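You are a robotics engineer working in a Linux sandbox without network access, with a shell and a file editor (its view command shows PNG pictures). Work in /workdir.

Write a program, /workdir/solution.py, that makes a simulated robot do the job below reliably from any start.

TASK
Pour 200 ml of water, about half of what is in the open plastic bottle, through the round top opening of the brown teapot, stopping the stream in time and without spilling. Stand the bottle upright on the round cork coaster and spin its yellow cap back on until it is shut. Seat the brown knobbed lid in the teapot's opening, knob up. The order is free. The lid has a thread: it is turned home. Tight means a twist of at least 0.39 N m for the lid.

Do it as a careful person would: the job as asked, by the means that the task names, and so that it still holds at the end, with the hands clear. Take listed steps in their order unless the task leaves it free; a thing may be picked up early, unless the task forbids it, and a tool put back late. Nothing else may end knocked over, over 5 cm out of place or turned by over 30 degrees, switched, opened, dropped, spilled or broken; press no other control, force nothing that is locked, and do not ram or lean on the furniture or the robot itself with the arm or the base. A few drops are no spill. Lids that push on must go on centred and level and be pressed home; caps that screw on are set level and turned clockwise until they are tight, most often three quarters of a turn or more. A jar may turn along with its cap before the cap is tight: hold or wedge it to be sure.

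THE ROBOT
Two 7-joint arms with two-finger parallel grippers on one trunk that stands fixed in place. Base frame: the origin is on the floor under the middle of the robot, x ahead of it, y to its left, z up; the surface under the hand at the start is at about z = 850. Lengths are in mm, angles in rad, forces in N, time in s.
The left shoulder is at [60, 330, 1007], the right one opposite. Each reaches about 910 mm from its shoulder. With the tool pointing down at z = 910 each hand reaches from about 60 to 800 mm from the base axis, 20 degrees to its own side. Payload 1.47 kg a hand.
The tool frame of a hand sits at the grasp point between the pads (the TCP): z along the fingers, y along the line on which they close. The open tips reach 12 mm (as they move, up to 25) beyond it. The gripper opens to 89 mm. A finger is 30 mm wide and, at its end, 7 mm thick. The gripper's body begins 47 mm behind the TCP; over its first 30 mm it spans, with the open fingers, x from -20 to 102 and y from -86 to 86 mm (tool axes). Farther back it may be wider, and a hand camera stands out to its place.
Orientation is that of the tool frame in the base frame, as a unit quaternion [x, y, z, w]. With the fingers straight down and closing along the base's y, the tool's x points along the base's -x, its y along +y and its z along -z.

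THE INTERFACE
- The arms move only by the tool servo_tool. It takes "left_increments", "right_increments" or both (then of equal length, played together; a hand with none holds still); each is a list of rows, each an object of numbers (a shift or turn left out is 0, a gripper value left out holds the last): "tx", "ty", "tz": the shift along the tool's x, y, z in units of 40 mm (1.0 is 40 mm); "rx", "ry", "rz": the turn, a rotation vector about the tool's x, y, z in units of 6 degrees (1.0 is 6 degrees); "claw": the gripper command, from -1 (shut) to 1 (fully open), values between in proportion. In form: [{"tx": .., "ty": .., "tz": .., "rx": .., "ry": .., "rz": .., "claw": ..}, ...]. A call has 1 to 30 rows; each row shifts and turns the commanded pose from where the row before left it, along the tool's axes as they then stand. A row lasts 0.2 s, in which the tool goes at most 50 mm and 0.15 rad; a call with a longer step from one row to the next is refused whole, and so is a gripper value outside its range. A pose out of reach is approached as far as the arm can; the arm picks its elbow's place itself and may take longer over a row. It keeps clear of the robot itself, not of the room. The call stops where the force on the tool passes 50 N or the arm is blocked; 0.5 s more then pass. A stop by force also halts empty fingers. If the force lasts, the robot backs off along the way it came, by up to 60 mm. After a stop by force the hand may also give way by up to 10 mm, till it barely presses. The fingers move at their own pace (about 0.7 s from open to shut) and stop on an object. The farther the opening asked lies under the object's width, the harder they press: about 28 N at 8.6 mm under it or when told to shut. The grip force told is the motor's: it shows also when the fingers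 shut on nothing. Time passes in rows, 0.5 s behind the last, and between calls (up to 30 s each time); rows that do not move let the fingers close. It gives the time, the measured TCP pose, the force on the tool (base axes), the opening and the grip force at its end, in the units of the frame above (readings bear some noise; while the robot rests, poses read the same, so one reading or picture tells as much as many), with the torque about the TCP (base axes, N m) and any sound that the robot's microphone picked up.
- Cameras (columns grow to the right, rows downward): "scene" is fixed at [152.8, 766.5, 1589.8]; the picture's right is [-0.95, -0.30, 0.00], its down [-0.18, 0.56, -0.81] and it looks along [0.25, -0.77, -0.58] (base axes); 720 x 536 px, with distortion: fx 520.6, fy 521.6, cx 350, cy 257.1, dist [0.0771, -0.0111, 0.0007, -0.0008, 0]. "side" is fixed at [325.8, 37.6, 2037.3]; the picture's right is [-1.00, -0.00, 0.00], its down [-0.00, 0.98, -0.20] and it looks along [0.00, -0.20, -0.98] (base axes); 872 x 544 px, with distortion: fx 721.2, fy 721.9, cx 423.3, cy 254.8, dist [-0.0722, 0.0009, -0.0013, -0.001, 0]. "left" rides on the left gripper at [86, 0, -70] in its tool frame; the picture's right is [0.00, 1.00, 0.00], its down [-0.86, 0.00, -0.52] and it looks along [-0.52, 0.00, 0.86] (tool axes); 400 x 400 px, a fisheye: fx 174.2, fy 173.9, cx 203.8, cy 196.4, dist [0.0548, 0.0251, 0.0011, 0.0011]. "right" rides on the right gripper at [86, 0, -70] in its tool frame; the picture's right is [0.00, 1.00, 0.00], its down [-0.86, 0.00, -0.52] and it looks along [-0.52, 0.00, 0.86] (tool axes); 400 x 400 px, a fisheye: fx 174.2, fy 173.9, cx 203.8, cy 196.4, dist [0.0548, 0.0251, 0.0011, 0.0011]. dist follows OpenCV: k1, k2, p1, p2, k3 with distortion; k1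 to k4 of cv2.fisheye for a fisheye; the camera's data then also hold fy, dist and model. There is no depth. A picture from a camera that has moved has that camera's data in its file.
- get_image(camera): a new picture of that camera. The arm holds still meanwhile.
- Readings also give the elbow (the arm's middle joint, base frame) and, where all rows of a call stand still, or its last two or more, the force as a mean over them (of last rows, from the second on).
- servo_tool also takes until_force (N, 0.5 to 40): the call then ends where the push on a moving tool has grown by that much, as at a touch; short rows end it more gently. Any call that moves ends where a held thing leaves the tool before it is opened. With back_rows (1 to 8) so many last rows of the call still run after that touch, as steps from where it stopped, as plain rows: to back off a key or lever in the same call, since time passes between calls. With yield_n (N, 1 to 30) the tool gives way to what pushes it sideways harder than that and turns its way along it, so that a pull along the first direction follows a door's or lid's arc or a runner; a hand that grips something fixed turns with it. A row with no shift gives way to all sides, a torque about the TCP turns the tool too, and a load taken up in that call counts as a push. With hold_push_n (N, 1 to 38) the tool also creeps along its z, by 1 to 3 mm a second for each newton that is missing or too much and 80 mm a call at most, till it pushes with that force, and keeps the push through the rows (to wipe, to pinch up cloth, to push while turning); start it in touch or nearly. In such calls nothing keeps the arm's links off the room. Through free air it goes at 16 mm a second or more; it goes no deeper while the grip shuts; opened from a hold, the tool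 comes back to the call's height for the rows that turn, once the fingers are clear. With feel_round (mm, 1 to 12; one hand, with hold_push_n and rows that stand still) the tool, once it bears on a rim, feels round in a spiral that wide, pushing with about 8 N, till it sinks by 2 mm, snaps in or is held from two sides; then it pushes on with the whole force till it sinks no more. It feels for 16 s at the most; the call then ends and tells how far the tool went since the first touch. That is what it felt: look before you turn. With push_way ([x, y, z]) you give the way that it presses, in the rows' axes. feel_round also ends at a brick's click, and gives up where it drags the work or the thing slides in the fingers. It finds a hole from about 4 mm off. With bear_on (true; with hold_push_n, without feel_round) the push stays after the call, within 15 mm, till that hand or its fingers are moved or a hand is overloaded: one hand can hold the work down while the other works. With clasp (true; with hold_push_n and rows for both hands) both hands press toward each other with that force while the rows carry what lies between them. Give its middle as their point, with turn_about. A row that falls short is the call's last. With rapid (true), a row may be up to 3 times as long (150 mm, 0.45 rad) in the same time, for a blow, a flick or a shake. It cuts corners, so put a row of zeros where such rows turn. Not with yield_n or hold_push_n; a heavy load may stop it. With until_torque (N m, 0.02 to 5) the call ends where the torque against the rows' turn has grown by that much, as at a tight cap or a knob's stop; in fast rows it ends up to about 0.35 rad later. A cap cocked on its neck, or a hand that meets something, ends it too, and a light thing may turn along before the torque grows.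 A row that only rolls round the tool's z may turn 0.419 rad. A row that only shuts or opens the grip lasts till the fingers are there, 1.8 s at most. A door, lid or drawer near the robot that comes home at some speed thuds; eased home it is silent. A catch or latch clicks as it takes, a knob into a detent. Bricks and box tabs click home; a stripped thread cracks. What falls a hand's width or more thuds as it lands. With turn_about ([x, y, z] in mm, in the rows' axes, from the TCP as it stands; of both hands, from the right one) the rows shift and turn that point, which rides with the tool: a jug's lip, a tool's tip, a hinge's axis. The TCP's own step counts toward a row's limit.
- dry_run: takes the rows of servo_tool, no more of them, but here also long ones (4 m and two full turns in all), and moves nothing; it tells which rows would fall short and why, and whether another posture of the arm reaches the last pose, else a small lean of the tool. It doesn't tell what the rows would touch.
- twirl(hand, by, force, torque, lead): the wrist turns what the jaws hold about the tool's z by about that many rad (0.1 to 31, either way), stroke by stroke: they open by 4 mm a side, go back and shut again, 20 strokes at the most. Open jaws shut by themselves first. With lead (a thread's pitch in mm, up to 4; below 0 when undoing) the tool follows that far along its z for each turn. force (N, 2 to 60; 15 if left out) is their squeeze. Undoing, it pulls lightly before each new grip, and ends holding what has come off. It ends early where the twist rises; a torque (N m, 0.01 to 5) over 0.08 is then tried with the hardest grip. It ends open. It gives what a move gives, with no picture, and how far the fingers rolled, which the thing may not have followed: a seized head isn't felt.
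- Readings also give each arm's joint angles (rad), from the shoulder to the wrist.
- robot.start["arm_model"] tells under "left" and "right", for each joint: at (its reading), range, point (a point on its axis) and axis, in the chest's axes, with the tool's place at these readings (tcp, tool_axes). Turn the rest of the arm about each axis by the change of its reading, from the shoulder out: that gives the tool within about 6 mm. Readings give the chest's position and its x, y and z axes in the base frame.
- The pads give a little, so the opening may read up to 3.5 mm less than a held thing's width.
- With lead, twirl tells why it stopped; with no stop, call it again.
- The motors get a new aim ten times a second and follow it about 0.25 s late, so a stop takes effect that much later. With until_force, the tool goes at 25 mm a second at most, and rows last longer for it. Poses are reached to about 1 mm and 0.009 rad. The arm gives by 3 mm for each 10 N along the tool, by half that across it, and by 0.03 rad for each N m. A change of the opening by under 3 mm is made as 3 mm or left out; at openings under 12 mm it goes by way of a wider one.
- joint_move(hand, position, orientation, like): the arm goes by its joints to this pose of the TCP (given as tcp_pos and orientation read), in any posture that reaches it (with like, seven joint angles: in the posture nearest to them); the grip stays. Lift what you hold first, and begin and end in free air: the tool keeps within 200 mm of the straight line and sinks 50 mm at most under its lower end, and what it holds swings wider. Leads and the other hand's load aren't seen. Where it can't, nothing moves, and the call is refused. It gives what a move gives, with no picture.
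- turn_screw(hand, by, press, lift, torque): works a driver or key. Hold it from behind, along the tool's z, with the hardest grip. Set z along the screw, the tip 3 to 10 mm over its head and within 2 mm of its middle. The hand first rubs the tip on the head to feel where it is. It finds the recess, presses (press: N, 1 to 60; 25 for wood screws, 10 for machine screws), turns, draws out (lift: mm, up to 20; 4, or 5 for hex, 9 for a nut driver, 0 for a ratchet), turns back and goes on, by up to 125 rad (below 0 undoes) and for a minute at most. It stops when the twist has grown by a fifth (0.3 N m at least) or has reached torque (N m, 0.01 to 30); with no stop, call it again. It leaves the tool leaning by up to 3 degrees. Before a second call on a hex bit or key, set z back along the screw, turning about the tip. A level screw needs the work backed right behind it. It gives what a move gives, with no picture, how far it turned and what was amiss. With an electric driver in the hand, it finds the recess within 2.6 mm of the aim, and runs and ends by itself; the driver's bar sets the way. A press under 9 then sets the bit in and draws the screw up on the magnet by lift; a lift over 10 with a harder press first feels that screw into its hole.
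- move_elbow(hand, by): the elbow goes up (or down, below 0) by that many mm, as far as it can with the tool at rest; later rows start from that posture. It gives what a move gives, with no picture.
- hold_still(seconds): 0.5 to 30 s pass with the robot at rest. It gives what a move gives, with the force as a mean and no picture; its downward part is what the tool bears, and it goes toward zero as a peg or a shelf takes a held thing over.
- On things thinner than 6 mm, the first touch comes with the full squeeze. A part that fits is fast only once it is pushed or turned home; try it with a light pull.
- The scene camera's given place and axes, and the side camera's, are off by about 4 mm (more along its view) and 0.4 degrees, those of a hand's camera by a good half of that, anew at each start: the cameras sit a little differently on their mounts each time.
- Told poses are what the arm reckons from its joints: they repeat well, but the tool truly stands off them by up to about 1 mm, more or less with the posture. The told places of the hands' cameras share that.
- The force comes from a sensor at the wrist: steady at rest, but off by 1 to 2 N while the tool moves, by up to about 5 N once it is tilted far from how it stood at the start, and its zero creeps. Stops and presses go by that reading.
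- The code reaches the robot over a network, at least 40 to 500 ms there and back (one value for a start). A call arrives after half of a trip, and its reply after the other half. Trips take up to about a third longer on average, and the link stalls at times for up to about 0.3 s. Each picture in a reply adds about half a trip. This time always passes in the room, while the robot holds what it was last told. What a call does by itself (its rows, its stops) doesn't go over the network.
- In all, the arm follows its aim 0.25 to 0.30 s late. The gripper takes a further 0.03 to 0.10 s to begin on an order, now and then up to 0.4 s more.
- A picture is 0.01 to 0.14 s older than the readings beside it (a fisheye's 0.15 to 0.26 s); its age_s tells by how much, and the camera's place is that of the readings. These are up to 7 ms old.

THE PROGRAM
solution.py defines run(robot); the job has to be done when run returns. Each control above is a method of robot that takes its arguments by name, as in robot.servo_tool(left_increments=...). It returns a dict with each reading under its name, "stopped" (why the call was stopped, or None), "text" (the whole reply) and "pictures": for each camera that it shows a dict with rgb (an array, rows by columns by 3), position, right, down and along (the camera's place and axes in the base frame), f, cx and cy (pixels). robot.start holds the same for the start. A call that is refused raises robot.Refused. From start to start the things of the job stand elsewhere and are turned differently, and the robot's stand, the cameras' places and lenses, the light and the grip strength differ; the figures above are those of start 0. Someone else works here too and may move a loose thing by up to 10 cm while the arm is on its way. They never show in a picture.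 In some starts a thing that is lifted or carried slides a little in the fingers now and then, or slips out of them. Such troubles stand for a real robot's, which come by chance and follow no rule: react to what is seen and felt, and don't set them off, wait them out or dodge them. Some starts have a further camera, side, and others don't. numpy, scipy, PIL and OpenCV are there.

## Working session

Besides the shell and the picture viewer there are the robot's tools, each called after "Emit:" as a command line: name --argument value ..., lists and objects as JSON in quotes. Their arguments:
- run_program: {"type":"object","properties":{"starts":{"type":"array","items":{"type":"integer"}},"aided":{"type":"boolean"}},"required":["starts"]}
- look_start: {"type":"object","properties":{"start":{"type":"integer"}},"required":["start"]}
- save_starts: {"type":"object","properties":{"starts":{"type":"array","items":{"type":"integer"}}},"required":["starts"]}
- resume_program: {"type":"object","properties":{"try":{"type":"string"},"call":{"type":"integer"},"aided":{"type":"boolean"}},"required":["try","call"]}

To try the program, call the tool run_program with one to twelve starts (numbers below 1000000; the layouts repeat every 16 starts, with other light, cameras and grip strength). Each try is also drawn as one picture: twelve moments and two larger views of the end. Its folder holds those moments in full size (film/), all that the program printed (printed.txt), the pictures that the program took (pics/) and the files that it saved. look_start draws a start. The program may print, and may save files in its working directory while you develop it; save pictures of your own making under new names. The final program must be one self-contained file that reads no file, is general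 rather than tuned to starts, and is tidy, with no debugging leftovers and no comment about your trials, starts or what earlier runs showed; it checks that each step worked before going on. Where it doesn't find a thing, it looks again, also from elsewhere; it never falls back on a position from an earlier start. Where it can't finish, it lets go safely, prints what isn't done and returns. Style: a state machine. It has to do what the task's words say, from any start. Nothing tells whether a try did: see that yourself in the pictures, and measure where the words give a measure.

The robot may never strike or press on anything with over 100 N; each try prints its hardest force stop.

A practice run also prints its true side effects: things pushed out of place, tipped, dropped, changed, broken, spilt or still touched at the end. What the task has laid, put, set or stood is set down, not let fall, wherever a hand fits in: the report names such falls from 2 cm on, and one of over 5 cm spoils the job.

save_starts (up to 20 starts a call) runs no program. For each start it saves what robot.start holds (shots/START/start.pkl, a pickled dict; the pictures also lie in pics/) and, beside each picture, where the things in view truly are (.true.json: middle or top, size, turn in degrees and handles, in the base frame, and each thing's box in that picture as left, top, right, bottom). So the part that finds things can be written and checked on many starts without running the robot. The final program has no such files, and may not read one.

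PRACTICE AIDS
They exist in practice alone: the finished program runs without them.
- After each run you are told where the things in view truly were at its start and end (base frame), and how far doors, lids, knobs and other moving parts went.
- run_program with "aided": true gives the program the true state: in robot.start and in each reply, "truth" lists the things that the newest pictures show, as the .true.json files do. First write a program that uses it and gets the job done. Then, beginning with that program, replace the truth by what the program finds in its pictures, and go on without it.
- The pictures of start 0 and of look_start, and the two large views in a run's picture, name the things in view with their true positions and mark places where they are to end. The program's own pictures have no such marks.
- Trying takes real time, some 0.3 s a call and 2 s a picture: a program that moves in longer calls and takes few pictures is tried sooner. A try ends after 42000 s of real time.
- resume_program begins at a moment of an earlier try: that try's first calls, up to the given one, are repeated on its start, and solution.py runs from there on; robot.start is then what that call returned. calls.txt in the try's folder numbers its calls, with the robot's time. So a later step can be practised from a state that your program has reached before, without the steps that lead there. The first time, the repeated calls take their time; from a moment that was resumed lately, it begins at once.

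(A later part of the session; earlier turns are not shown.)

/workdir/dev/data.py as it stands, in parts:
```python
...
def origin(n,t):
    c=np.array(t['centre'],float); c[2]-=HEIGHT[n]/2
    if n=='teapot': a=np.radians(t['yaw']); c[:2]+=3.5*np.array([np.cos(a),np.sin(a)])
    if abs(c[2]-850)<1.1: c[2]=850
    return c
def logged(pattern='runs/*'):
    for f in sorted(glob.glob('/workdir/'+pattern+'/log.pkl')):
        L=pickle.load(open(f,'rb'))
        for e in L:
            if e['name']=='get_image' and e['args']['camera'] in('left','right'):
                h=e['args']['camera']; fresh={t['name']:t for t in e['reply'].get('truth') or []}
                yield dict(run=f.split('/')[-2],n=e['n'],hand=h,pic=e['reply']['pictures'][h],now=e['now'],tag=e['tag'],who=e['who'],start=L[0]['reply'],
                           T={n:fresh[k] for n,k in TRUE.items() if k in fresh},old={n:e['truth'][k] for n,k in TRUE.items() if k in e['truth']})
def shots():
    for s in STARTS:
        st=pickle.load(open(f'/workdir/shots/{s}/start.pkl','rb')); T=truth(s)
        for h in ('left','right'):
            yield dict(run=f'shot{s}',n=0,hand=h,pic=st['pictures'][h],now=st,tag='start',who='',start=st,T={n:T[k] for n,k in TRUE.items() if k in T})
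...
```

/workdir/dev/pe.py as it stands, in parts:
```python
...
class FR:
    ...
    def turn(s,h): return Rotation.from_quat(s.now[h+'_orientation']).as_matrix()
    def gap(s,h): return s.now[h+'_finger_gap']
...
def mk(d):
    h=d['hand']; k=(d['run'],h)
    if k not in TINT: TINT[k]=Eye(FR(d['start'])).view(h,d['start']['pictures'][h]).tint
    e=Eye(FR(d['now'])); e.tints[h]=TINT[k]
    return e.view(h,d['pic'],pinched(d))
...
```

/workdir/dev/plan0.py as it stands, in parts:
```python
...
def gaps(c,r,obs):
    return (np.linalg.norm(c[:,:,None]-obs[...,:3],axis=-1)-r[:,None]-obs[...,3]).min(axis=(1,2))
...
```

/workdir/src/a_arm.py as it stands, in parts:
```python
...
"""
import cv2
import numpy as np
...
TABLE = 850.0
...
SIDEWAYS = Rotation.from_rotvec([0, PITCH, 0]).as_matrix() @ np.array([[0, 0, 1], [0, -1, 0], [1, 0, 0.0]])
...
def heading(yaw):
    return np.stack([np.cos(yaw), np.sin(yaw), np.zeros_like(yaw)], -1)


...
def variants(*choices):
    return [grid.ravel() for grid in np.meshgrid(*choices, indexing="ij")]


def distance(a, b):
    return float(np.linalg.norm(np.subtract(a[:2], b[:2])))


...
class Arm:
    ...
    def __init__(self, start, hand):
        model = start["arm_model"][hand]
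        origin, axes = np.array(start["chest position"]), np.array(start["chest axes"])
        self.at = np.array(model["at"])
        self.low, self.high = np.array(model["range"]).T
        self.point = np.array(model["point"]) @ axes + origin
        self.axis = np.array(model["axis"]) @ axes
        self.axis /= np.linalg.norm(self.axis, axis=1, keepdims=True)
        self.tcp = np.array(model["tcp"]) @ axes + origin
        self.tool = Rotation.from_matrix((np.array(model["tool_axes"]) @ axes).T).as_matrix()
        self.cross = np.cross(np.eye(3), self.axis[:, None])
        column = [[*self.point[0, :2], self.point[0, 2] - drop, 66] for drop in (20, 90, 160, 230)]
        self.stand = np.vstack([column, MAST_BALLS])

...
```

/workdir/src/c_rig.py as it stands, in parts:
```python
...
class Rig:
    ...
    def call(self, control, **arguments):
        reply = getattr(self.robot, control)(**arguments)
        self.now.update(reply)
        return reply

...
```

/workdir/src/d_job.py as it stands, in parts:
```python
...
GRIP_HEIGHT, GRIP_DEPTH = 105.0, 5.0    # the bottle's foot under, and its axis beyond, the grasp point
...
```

```bash
cd /workdir && cat > src/b_eye.py <<'E'
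# ----------------------------------------------------------------------------------- sight

ROUND = heading(np.arange(36) * np.pi / 18)
WORKSPACE = (110, 800), (-480, 560)


class Shape:
    """A round thing as a camera sees it.

    It has a colour and a profile of (height, radius). The colour runs `depth` inward from the
    outline, a contrast of `faint` counts as an edge, and a match of `enough` as the thing.
    """

    def __init__(self, colour, profile, depth, faint, enough):
        self.colour, self.depth, self.faint, self.enough = colour, depth, faint, enough
        self.points = np.vstack([radius * ROUND + [0, 0, height] for height, radius in profile])


SHAPES = {
    "bottle": Shape("grey", [(3, 29), (15, 32), (140, 31)], 6, 0.3, 0.5),
    "ring from above": Shape("yellow", [(199.3, 16.3), (203.7, 16.3)], 2.5, 0.2, 0.22),
    "ring from the side": Shape("yellow", [(199.3, 15.3), (203.7, 15.3)], 2.5, 0.25, 0.5),
    "cap on the bottle": Shape("yellow", [(199.3, 16), (216.5, 16)], 4, 0.25, 0.4),
    "cap": Shape("yellow", [(0, 16), (13, 16)], 5, 0.2, 0.45),
    "coaster": Shape("cork", [(3, 50), (6, 50)], 7, 0.6, 0.5),
    "lid": Shape("brown", [(0, 34), (11.5, 43), (38, 8)], 6, 0.6, 0.6),
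    "teapot": Shape("brown", [(2, 42), (16, 58), (35, 71), (55, 72), (78, 68), (98, 58), (119, 41.5)], 7, 0.6, 0.4)}
# Places (toward the spout, up) where the teapot has its spout and handle, and where it has gaps.
TEAPOT_SOLID = np.array([[90, 65], [102, 82], [110, 95], [117, 108], [-80, 98], [-100, 93], [-115, 70], [-103, 40.0]])
TEAPOT_GAPS = np.array([[80, 100], [90, 108], [118, 55], [-88, 65], [-120, 112.0]])


def ramp(values, zero, one):
    return np.clip((values - zero) / (one - zero), 0, 1)


def grid(*axes):
    return np.column_stack(variants(*axes))


class View:
    """A picture from a hand's camera, read as how yellow, brown, cork-like and grey each pixel is.

    Colours count against the camera's tint: the table's colour in its first picture.
    """

    def __init__(self, picture, tint=None):
        self.picture, self.origin = picture, picture["position"]
        self.axes = np.array([picture["right"], picture["down"], picture["along"]])
        self.open = np.zeros(picture["rgb"].shape[:2], np.float32)
        cv2.circle(self.open, (round(picture["cx"]), round(picture["cy"])), round(1.18 * picture["f"]), 1, -1)
        levels = np.log(cv2.GaussianBlur(picture["rgb"].astype(np.float32), (0, 0), 0.55) + 6)
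        if tint is None:
            table = self.project(grid(np.arange(220, 650, 10), np.arange(-350, 400, 10), [TABLE]))
            tint = np.median(self.read(levels, table)[self.read(self.open, table) > 0.9], axis=0)
        self.tint = tint
        red, green, blue = np.moveaxis(levels - tint, 2, 0)
        warmth = green - blue
        redness = red - green - 0.25 * warmth
        self.colours = {
            "yellow": ramp((red + green) / 2 - blue + 0.15 * np.clip(green, -2, 0.6), -0.4, 1.6)
            * ramp(redness, 0.2, 0.1),
            "brown": ramp(redness, 0.06, 0.16) * ramp(redness, 0.6, 0.45) * ramp(red, -1.9, -1.3),
            "cork": ramp(redness + 0.1 * np.clip(green, 0, 0.8), 0.05, 0.12) * ramp(redness, 0.2, 0.15)
            * ramp(green, -0.2, 0.3),
            "grey": ramp(warmth, 0.1, -0.45) * ramp(green, 1.1, 0.8) * ramp(green, -0.8, -0.4)}

    def project(self, points):
        picture = self.picture
        x, y, z = np.moveaxis((points - self.origin) @ self.axes.T, -1, 0)
        off = np.hypot(x, y) + 1e-9
        angle = np.minimum(np.arctan2(off, z), 1.5)
        scale = angle * np.polyval([*picture["dist"][::-1], 1], angle ** 2) / off
        return np.stack([picture["cx"] + picture["f"] * scale * x, picture["cy"] + picture["fy"] * scale * y], -1)

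    @staticmethod
    def read(image, pixels):
        """The image's values at the pixels; zero outside it."""
        flat = pixels.reshape(-1, 2).astype(np.float32)
        rows = np.resize(flat, (len(flat) // 1000 + 1, 1000, 2))
        values = cv2.remap(image, rows, None, cv2.INTER_LINEAR).reshape(-1, *image.shape[2:])
        return values[:len(flat)].reshape(*pixels.shape[:-1], *image.shape[2:])

    def hide(self, points):
        """Leave out what lies behind the hull of the points."""
        cv2.fillConvexPoly(self.open, cv2.convexHull(np.round(self.project(points)).astype(np.int32)), 0)

    def match(self, shape, places):
        """For each place of a thing's foot, how well its colour sets off its outline there, up to 1."""
        pixels = self.project(places[:, None] + shape.points)
        outermost = np.argmax(ROUND[:, :2] @ pixels.transpose(0, 2, 1), axis=2)
        corners = np.take_along_axis(pixels, outermost[..., None], axis=1)
        sides = np.roll(corners, -1, axis=1) - corners
        outward = sides[..., ::-1] * [1, -1] / (np.linalg.norm(sides, axis=2, keepdims=True) + 1e-9)
        shares = np.linalg.norm(sides / (np.ptp(corners, axis=1, keepdims=True) + 1e-9), axis=2) + 1e-9
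        away = np.linalg.norm(places + shape.points.mean(0) - self.origin, axis=1)
        depth = (shape.depth * self.picture["f"] / away)[:, None]
        across = np.hstack([depth * [-1, -0.65, -0.3], np.maximum(depth, 2.2) * [0.3, 0.8, 1.3]])
        rim = corners[:, :, None] + sides[:, :, None] * np.array([1, 3, 5])[:, None] / 6
        samples = rim[:, :, :, None] + across[:, None, None, :, None] * outward[:, :, None, None]
        contrast = self.read(self.colours[shape.colour], samples) @ [1, 1, 1, -1, -1, -1] / 3
        weights = shares[..., None] / 3 * self.read(self.open, samples[..., [0, -1], :]).min(-1)
        edges = np.sum(weights * contrast / np.hypot(contrast, shape.faint), axis=(1, 2))
        return edges / np.maximum(weights.sum(axis=(1, 2)), 0.6 * shares.sum(1))

    def scan(self, shape, places):
        """As match, for many places: those with the least trace of the thing's colour count as zero."""
        middle = shape.points.mean(0)
        pixels = self.project(places[:, None] + middle + 0.9 * (shape.points[::7] - middle))
        traces = self.read(self.colours[shape.colour] * self.open, pixels).mean(1)
        likely = np.argsort(-traces)[:3000]
        matches = np.zeros(len(places))
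        for part in np.array_split(likely, len(likely) // 250 + 1):
            matches[part] = self.match(shape, places[part])
        return matches

    def find(self, name, near, reach, foot, play=0.0):
        """The best place of a thing's foot within the reach, its height free by the play; its match."""
        shape = SHAPES[name]
        centre, limits = np.append(near, foot), np.array([reach, reach, play])
        places = centre + shape.depth * grid(*[np.arange(-count, count + 1) for count in limits // shape.depth])
        matches = self.scan(shape, places)
        steps = grid([-1, 0, 1], [-1, 0, 1], [-1, 0, 1] if play else [0])
        for size, keep in zip(shape.depth / np.array([2, 2, 4, 4, 8, 16]), (30, 12, 8, 6, 4, 2)):
            places = places[np.argsort(-matches)[:keep], None] + size * steps
            places = np.unique(np.clip(places, centre - limits, centre + limits).reshape(-1, 3).round(3), axis=0)
            matches = self.match(shape, places)
        return places[np.argmax(matches)], matches.max()

    def spout_votes(self, xy):
        """For each way round, how well a spout that points so explains the teapot's picture."""
        def brown(parts):
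            pixels = self.project(np.append(xy, TABLE) + parts[:, :1] * ROUND[:, None] + parts[:, 1:] * [0, 0, 1])
            return np.sum((self.read(self.colours["brown"], pixels) - 0.5) * self.read(self.open, pixels), axis=1)
        return brown(TEAPOT_SOLID) - 0.4 * brown(TEAPOT_GAPS)


def search(views, name, taken):
    """The place on the table where the views best agree on a thing, away from those taken; its match."""
    xs, ys = (np.arange(low, high, 4.0) for low, high in WORKSPACE)
    places = grid(xs, ys, [TABLE])
    parts = [name, "ring from above"] if name == "bottle" else [name]
    maps = [sum(cv2.dilate(view.scan(SHAPES[part], places).reshape(len(xs), -1), np.ones((3, 3))) for part in parts)
            for view in views]
    ranked = np.sort(np.maximum(maps, 0), axis=0).reshape(len(views), -1)
    total = ranked[-1] + 0.5 * ranked[:-1].sum(0)
    for xy, radius in taken:
        total[np.linalg.norm(places[:, :2] - xy, axis=1) < radius] = 0
    fits = [view.find(parts[0], places[np.argmax(total), :2], 12, TABLE) for view in views]
    weights = np.maximum([match for _, match in fits], 0.01) ** 6
    return (weights @ [place for place, _ in fits])[:2] / weights.sum(), ranked[-1, np.argmax(total)]


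class Eye:
    """Takes pictures with the hands' cameras, with the hand and what it pinches left out."""

    def __init__(self, rig):
        self.rig = rig
        self.tints = {}

    def view(self, hand, picture, pinched=None):
        view = View(picture, self.tints.get(hand))
        self.tints[hand] = view.tint
        half = self.rig.gap(hand) / 2
        solids = [grid([-60, 0, 22], np.linspace(-75, 75, 7), [-65, -45])]
        for side in (-1, 1):
            solids.append(grid([-16, 16], side * (half + np.array([0, 10])), [-45, 26 - half / 4]))
            solids.append(grid([-18, 18], side * (half + np.array([8, 42])), [-45, -18]))
        if pinched in PINCH_HEIGHTS:
            solids.append(SHAPES[pinched].points * [1.12, 1.12, -1.4] + [0, 0, PINCH_HEIGHTS[pinched] + 6])
        for solid in solids:
            view.hide(self.rig.place(hand) + solid @ self.rig.turn(hand).T)
        return view

    def look(self, hand, pinched=None):
        return self.view(hand, self.rig.call("get_image", camera=hand)["pictures"][hand], pinched)

    def held_bottle(self, view, name):
        """The held bottle's foot as (ahead, left, up) from the grasp point of a level hand, or None."""
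        level, upright = SIDEWAYS @ self.rig.turn("right").T, copy.copy(view)
        upright.origin, upright.axes = level @ (view.origin - self.rig.place("right")), view.axes @ level.T
        place, match = upright.find(name, [GRIP_DEPTH, 0], 15, -GRIP_HEIGHT - 10, 25)
        return place if match > SHAPES[name].enough else None


E
sed -i 's/^import cv2$/import copy\n\nimport cv2/' src/a_arm.py
sed -i "s/^GRIP_HEIGHTS=.*/PINCH_HEIGHTS={'lid':48.,'cap':26.}; GRIP_DEPTH=5.; GRIP_HEIGHT=105./" dev/pe.py
cat > dev/p10.py <<'E'
exec(open('dev/pe.py').read())
from multiprocessing import Pool
cv2.setNumThreads(1)
S=list(shots()); names=sys.argv[1:] or ['teapot','lid','coaster','cap','bottle']
def job(i):
    V=[mk(d) for d in S[2*i:2*i+2]]; T=S[2*i]['T']; o={}; tp=origin('teapot',T['teapot'])[:2]
    for n in names:
        t=origin(n,T[n]); taken=[] if n=='teapot' else [(tp,85)]
        p,m=search(V,n,taken); f,fm=search(V,n,taken+[(t[:2],45 if n!='teapot' else 120)]); sp=0
        if n=='teapot': sp=abs((np.argmax(sum(v.spout_votes(p) for v in V))*10-T[n]['yaw'])%360-180)
        o[n]=(m,distance(p,t),fm,*f,sp)
    return o
t=time.time()
with Pool(2) as P: R=P.map(job,range(len(S)//2))
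print(time.time()-t)
for n in names:
    A=np.array([r[n] for r in R]); print(n,'match',np.sort(A[:,0])[[0,1,2,5,28]].round(2),'err',np.sort(A[:,1])[[28,-3,-2,-1]].round(1),'false',np.sort(A[:,2])[[28,-3,-2,-1]].round(2),'wrong',[(STARTS[k],A[k,0].round(2)) for k in np.flatnonzero(A[:,1]>15)])
    if n=='teapot': print(np.sort(A[:,5])[-10:],[STARTS[k] for k in np.flatnonzero(A[:,5]>25)])
E
python3 dev/p10.py
```

```text
122.33276772499084
teapot match [0.48 0.51 0.53 0.55 0.64] err [ 5.2  9.6 10.3 11.2] false [0.16 0.24 0.28 0.3 ] wrong []
[  4.   4.   4.   4.   5.   5.   5.  30. 160. 180.] [104, 117, 136]
lid match [0.75 0.76 0.77 0.78 0.81] err [3.  6.8 6.8 7. ] false [0.43 0.48 0.5  0.55] wrong []
coaster match [0.78 0.8  0.8  0.81 0.82] err [2.9 6.  6.7 7.3] false [0.37 0.5  0.5  0.51] wrong []
cap match [0.46 0.48 0.48 0.53 0.74] err [ 4.6  8.2  8.6 11.4] false [0.38 0.56 0.64 0.65] wrong []
bottle match [0.44 0.49 0.56 0.59 0.94] err [  4.8 576.7 586.4 682.2] false [0.55 0.7  0.73 0.76] wrong [(14, np.float64(0.66)), (105, np.float64(0.67)), (107, np.float64(0.7)), (118, np.float64(0.66)), (123, np.float64(0.62)), (124, np.float64(0.6)), (126, np.float64(0.62)), (130, np.float64(0.66)), (131, np.float64(0.56)), (134, np.float64(0.73)), (138, np.float64(0.59)), (139, np.float64(0.49))]
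```

```bash
cd /workdir && ls -la . src dev && wc -l src/* && cat src/a_arm.py
```

```text
.:
total 88
drwxr-xr-x  9 agent agent  4096 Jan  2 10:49 .
drwxr-xr-x 22 root  root   4096 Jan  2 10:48 ..
drwxr-xr-x  2 agent agent  4096 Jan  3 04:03 dev
drwxr-xr-x  2 agent agent  4096 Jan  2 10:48 pics
drwxr-xr-x 38 agent agent  4096 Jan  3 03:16 runs
drwxr-xr-x 58 agent agent  4096 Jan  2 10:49 shots
-rw-r--r--  1 agent agent 48445 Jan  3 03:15 solution.py
drwxr-xr-x  2 agent agent  4096 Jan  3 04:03 src
drwxr-xr-x  3 agent agent  4096 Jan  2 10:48 start0
-rw-r--r--  1 agent agent   842 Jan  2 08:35 survey.py
drwxr-xr-x  2 agent agent  4096 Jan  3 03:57 v

dev:
total 212
drwxr-xr-x 2 agent agent  4096 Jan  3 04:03 .
drwxr-xr-x 9 agent agent  4096 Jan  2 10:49 ..
-rw-r--r-- 1 agent agent  1205 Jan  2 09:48 cam0.py
-rw-r--r-- 1 agent agent  1532 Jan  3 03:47 carve.py
-rw-r--r-- 1 agent agent  2613 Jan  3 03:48 col.py
-rw-r--r-- 1 agent agent 19535 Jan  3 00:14 d_job_v1.py
-rw-r--r-- 1 agent agent  1829 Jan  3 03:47 data.py
-rw-r--r-- 1 agent agent   919 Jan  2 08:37 e1.py
-rw-r--r-- 1 agent agent  1455 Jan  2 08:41 e2.py
-rw-r--r-- 1 agent agent  2489 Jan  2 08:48 e3.py
-rw-r--r-- 1 agent agent  1942 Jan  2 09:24 e4.py
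-rw-r--r-- 1 agent agent  1274 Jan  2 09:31 e5.py
-rw-r--r-- 1 agent agent  1140 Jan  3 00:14 eye_truth.py
-rw-r--r-- 1 agent agent  2031 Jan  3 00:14 fake.py
-rw-r--r-- 1 agent agent  2174 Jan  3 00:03 fitflow.py
-rw-r--r-- 1 agent agent   661 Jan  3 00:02 flowdata.py
-rw-r--r-- 1 agent agent  1058 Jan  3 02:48 inhand.py
-rw-r--r-- 1 agent agent  1944 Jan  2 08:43 kin.py
-rw-r--r-- 1 agent agent  2916 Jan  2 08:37 kit.py
-rw-r--r-- 1 agent agent  1585 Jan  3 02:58 logwrap.py
-rw-r--r-- 1 agent agent   948 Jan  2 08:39 mont.py
-rw-r--r-- 1 agent agent   581 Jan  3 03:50 p1.py
-rw-r--r-- 1 agent agent  1062 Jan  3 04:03 p10.py
-rw-r--r-- 1 agent agent   900 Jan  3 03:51 p2.py
-rw-r--r-- 1 agent agent  1770 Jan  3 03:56 p3.py
-rw-r--r-- 1 agent agent   799 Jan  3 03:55 p4.py
-rw-r--r-- 1 agent agent   806 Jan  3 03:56 p5.py
-rw-r--r-- 1 agent agent  1465 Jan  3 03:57 p6.py
-rw-r--r-- 1 agent agent  1464 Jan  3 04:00 p7.py
-rw-r--r-- 1 agent agent   641 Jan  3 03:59 p8.py
-rw-r--r-- 1 agent agent  1650 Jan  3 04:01 p9.py
-rw-r--r-- 1 agent agent  1349 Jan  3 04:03 pe.py
-rw-r--r-- 1 agent agent  4911 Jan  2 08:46 plan0.py
-rw-r--r-- 1 agent agent   745 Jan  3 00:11 show.py
-rw-r--r-- 1 agent agent  1007 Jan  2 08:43 t1.py
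-rw-r--r-- 1 agent agent   814 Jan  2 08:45 t2.py
-rw-r--r-- 1 agent agent   940 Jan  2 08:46 t3.py
-rw-r--r-- 1 agent agent  1833 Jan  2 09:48 t4.py
-rw-r--r-- 1 agent agent  1100 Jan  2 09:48 t5.py
-rw-r--r-- 1 agent agent   477 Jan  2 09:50 t6.py
-rw-r--r-- 1 agent agent  1417 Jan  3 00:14 t7.py
-rw-r--r-- 1 agent agent   964 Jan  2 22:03 t8.py
-rw-r--r-- 1 agent agent   747 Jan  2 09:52 x1.py
-rw-r--r-- 1 agent agent  2245 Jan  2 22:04 x2.py
-rw-r--r-- 1 agent agent   556 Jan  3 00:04 x3.py
-rw-r--r-- 1 agent agent   375 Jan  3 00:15 x4.py
-rw-r--r-- 1 agent agent  1685 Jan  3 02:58 x5.py
-rw-r--r-- 1 agent agent  2727 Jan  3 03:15 x6.py

src:
total 68
drwxr-xr-x 2 agent agent  4096 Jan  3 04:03 .
drwxr-xr-x 9 agent agent  4096 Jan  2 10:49 ..
-rw-r--r-- 1 agent agent 10760 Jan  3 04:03 a_arm.py
-rw-r--r-- 1 agent agent 10216 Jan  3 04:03 b_eye.py
-rw-r--r-- 1 agent agent  2675 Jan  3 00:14 c_gauge.py
-rw-r--r-- 1 agent agent  5626 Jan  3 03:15 c_rig.py
-rw-r--r-- 1 agent agent 23945 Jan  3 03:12 d_job.py
  213 src/a_arm.py
  185 src/b_eye.py
   57 src/c_gauge.py
  120 src/c_rig.py
  494 src/d_job.py
 1069 total
"""Pour 200 ml from the bottle into the teapot, seat the teapot's lid, cap the bottle on the coaster.

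The right hand pours, stands the bottle down, seats the lid and steadies the bottle; the left
hand screws the cap on. Lengths are in mm, angles in rad. A pose is (x, y, z, yaw, roll) of a
hand that is in one of two stances: pointing down, or pointing sideways along its yaw.
"""
import copy

import cv2
import numpy as np
from scipy.spatial.transform import Rotation

TABLE = 850.0
CLUTTER = TABLE + 85            # the arms stay above this, whatever lies about
HIGH = TABLE + 340              # postures are changed at this height

BOTTLE_HEIGHT, BOTTLE_RADIUS, LIP_RADIUS, RING_HEIGHT = 213.0, 32.0, 11.0, 197.5
RIM = TABLE + 119               # top of the teapot
COASTER_HEIGHT, COASTER_RADIUS = 6.0, 50.0

PITCH = np.radians(8)           # the sideways hand dips a little, which lifts its wrist
DOWN = np.diag([1.0, -1.0, -1.0])
SIDEWAYS = Rotation.from_rotvec([0, PITCH, 0]).as_matrix() @ np.array([[0, 0, 1], [0, -1, 0], [1, 0, 0.0]])
OTHER = {"left": "right", "right": "left"}


class Setback(Exception):
    """A step did not work out."""


class Moved(Setback):
    """A thing is no longer where the way to it was planned for."""

    def __init__(self, name):
        super().__init__("the %s is not where it was" % name)


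def heading(yaw):
    return np.stack([np.cos(yaw), np.sin(yaw), np.zeros_like(yaw)], -1)


def pose(xy, z, yaw, roll=0.0, ahead=0.0):
    """Poses (broadcast over all arguments), moved `ahead` along their yaw."""
    xy = np.asarray(xy, float)
    parts = xy[..., 0] + ahead * np.cos(yaw), xy[..., 1] + ahead * np.sin(yaw), z, yaw, roll
    return np.stack(np.broadcast_arrays(*parts), -1)


def orientation(poses, stance):
    return Rotation.from_euler("ZX", poses[..., 3:]).as_matrix() @ stance


def variants(*choices):
    return [grid.ravel() for grid in np.meshgrid(*choices, indexing="ij")]


def distance(a, b):
    return float(np.linalg.norm(np.subtract(a[:2], b[:2])))


# ------------------------------------------------------------------------------- arm model

# Balls (x, y, z, radius) that cover the wrist and the gripper, in the tool's frame.
HAND_BALLS = np.array(
    [[0, 0, -246, 44], [0, 0, -200, 42], [0, 0, -150, 40], [50, 0, -100, 20], [80, 0, -82, 26]]
    + [[0, side * y, z, r] for y, z, r in ((22, -110, 32), (28, -70, 24), (60, -45, 20), (45, 0, 17))
       for side in (-1, 1)], float)
LINK_RADII = np.array([60, 60, 58, 54, 54, 54, 50, 48, 50, 44, 44.0])
MAST_BALLS = np.array([[-95, 0, z, 45] for z in range(800, 1500, 60)] + [[-60, 0, 1500, 90]], float)


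def least_gap(centres, radii, balls):
    """For each set of centres, the least gap to any of the balls."""
    apart = np.linalg.norm(centres[:, :, None] - balls[..., :3], axis=-1)
    return (apart - radii[:, None] - balls[..., 3]).min(axis=(1, 2))


class Room:
    """What a moving arm keeps clear of, and what it carries (balls in the tool's frame)."""

    def __init__(self, things, other_arm, hand_floor, load):
        self.things, self.other_arm, self.hand_floor, self.load = things, other_arm, hand_floor, load


class Arm:
    """Kinematics and clearances of one arm, for many postures at once."""

    def __init__(self, start, hand):
        model = start["arm_model"][hand]
        origin, axes = np.array(start["chest position"]), np.array(start["chest axes"])
        self.at = np.array(model["at"])
        self.low, self.high = np.array(model["range"]).T
        self.point = np.array(model["point"]) @ axes + origin
        self.axis = np.array(model["axis"]) @ axes
        self.axis /= np.linalg.norm(self.axis, axis=1, keepdims=True)
        self.tcp = np.array(model["tcp"]) @ axes + origin
        self.tool = Rotation.from_matrix((np.array(model["tool_axes"]) @ axes).T).as_matrix()
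        self.cross = np.cross(np.eye(3), self.axis[:, None])
        column = [[*self.point[0, :2], self.point[0, 2] - drop, 66] for drop in (20, 90, 160, 230)]
        self.stand = np.vstack([column, MAST_BALLS])

    def forward(self, joints):
        """The tool's place and axes, and each joint's point and axis."""
        change = np.atleast_2d(joints) - self.at
        sin, versin = np.sin(change)[..., None, None], 1 - np.cos(change)[..., None, None]
        turn, shift = np.tile(np.eye(3), (len(change), 1, 1)), np.zeros((len(change), 3))
        points, axes = np.empty((2, len(change), 7, 3))
        for j, cross in enumerate(self.cross):
            points[:, j], axes[:, j] = turn @ self.point[j] + shift, turn @ self.axis[j]
            turn = turn @ (np.eye(3) + sin[:, j] * cross + versin[:, j] * (cross @ cross))
            shift = points[:, j] - turn @ self.point[j]
        return turn @ self.tcp + shift, turn @ self.tool, points, axes

    @staticmethod
    def jacobian(tcp, points, axes):
        return np.concatenate([np.cross(axes, tcp[:, None] - points) / 200, axes], axis=2)

    def solve(self, joints, places, turns, steps):
        """Move the joints as little as may be toward the poses, as the servo does."""
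        for _ in range(steps):
            tcp, tool, points, axes = self.forward(joints)
            twist = Rotation.from_matrix(turns @ tool.transpose(0, 2, 1)).as_rotvec()
            error = np.hstack([(places - tcp) / 200, twist])
            jac = self.jacobian(tcp, points, axes)
            square = jac.transpose(0, 2, 1) @ jac + 1e-3 * np.eye(6)
            step = (jac @ np.linalg.solve(square, error[..., None]))[..., 0]
            step /= np.maximum(1, 2 * np.abs(step).max(axis=1, keepdims=True))
            joints = np.clip(joints + step, self.low, self.high)
        return joints, np.linalg.norm(error, axis=1) < 0.01

    def balls(self, joints, load=None):
        """Centres and radii of balls that cover the arm, from the shoulder to what it holds."""
        tcp, tool, points, axes = self.forward(joints)
        shoulder, elbow, wrist = points[:, 1], points[:, 3], points[:, 4]
        upper = points[:, 2] - shoulder
        fore = axes[:, 4] * np.sign(np.sum(axes[:, 4] * (wrist - elbow), axis=1, keepdims=True))
        links = [shoulder + 55 * axes[:, 1], shoulder - 55 * axes[:, 1],
                 shoulder + 0.35 * upper, shoulder + 0.7 * upper,
                 elbow + 45 * axes[:, 3], elbow - 45 * axes[:, 3],
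                 wrist - 255 * fore, wrist - 170 * fore, wrist - 85 * fore,
                 wrist + 38 * axes[:, 5], wrist - 38 * axes[:, 5]]
        riding = HAND_BALLS if load is None else np.vstack([HAND_BALLS, load])
        hand = tcp[:, None] + riding[:, :3] @ tool.transpose(0, 2, 1)
        return np.hstack([np.stack(links, 1), hand]), np.concatenate([LINK_RADII, riding[:, 3]])

    def strain(self, joints, room):
        """How near each posture is to trouble: 0 with room to spare, infinite if it won't do."""
        centres, radii = self.balls(joints, room.load)
        fingers = len(LINK_RADII) + len(HAND_BALLS)
        under = centres[..., 2] - radii
        far_floor = np.where(centres[..., 0] > 740, TABLE + 135, 0)
        tcp, _, points, axes = self.forward(joints)
        jac = self.jacobian(tcp, points, axes)
        ease = np.sqrt(np.abs(np.linalg.eigvalsh(jac.transpose(0, 2, 1) @ jac)[:, 0]))

        def own_gap(these, those):
            balls = np.dstack([centres[:, those], np.tile(radii[those], (len(centres), 1))])
            return least_gap(centres[:, these], radii[these], balls[:, None])

        margins_and_comforts = (
            ((under - np.maximum(far_floor, CLUTTER))[:, 4:11].min(1), 40),
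            ((under - np.maximum(far_floor, room.hand_floor))[:, 11:fingers].min(1), 15),
            (least_gap(centres[:, 4:14], radii[4:14], room.things) - 10, 60),
            (least_gap(centres[:, 14:], radii[14:], room.things) - 3, 30),
            (least_gap(centres, radii, room.other_arm) - 10, 80),
            (least_gap(centres[:, 6:], radii[6:], self.stand) - 5, 50),
            (own_gap(slice(9, None), slice(0, 4)), 40),
            (own_gap(slice(14, None), slice(4, 8)), 40),
            (np.minimum(joints - self.low, self.high - joints).min(1) - 0.08, 0.35),
            (ease - 0.09, 0.15))
        return sum(np.where(margin < 0, np.inf, np.maximum(0, 1 - margin / comfort) ** 2)
                   for margin, comfort in margins_and_comforts)

    def follow(self, joints, route, stance, room):
        """Play variants of a route (a list of poses); the end postures and the worst strains."""
        route = np.stack(np.broadcast_arrays(np.zeros((len(joints), 5)), *route)[1:])
        joints, worst = joints.copy(), np.zeros(len(joints))
        for begin, end in zip(route, route[1:]):
            steps = max(1, int(np.ceil(np.abs((end - begin) / [45, 45, 45, 0.25, 0.25]).max())))
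            for share in np.linspace(0, 1, steps + 1)[1:]:
                live = np.isfinite(worst)
                if not live.any():
                    return joints, worst
                poses = (begin + share * (end - begin))[live]
                joints[live], there = self.solve(joints[live], poses[:, :3], orientation(poses, stance), 3)
                strain = np.where(there, self.strain(joints[live], room), np.inf)
                worst[live] = np.maximum(worst[live], strain)
        return joints, worst

    def postures(self, joints, poses, stance, room, tries=30):
        """Fit postures for each of the poses: their joints, and the pose that each is for."""
        which = np.repeat(np.arange(len(poses)), tries)
        spread = np.random.default_rng(0).uniform(-1, 1, (len(which), 7))
        seeds = spread * [2.5, 0.9, 2.5, 0.8, 2.8, 1.0, 2.7] + [0, 0, 0, 2, 0, 1.3, 0]
        seeds[::tries] = joints
        seeds[1::tries, :6] = joints[:6]
        found, there = self.solve(seeds, poses[which, :3], orientation(poses[which], stance), 35)
        fit = there & np.isfinite(self.strain(found, room))
        return found[fit], which[fit]

    def swing_strain(self, joints, goals, room):
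        """The cost of going to each goal by the joints alone."""
        worst = np.zeros(len(goals))
        for share in np.linspace(0, 1, 16)[1:]:
            centres, radii = self.balls(joints + share * (goals - joints))
            least = np.min([(centres[:, 4:, 2] - radii[4:]).min(1) - CLUTTER - 60,
                            least_gap(centres[:, 4:], radii[4:], room.things) - 20,
                            least_gap(centres, radii, room.other_arm) - 10,
                            least_gap(centres[:, 6:], radii[6:], self.stand)], axis=0)
            worst = np.maximum(worst, np.where(least < 0, np.inf, np.maximum(0, 1 - least / 60) ** 2))
        return worst + 0.06 * np.linalg.norm((goals - joints) * [1.5, 2, 1.5, 1, 1, 1, 0.4], axis=1)
```

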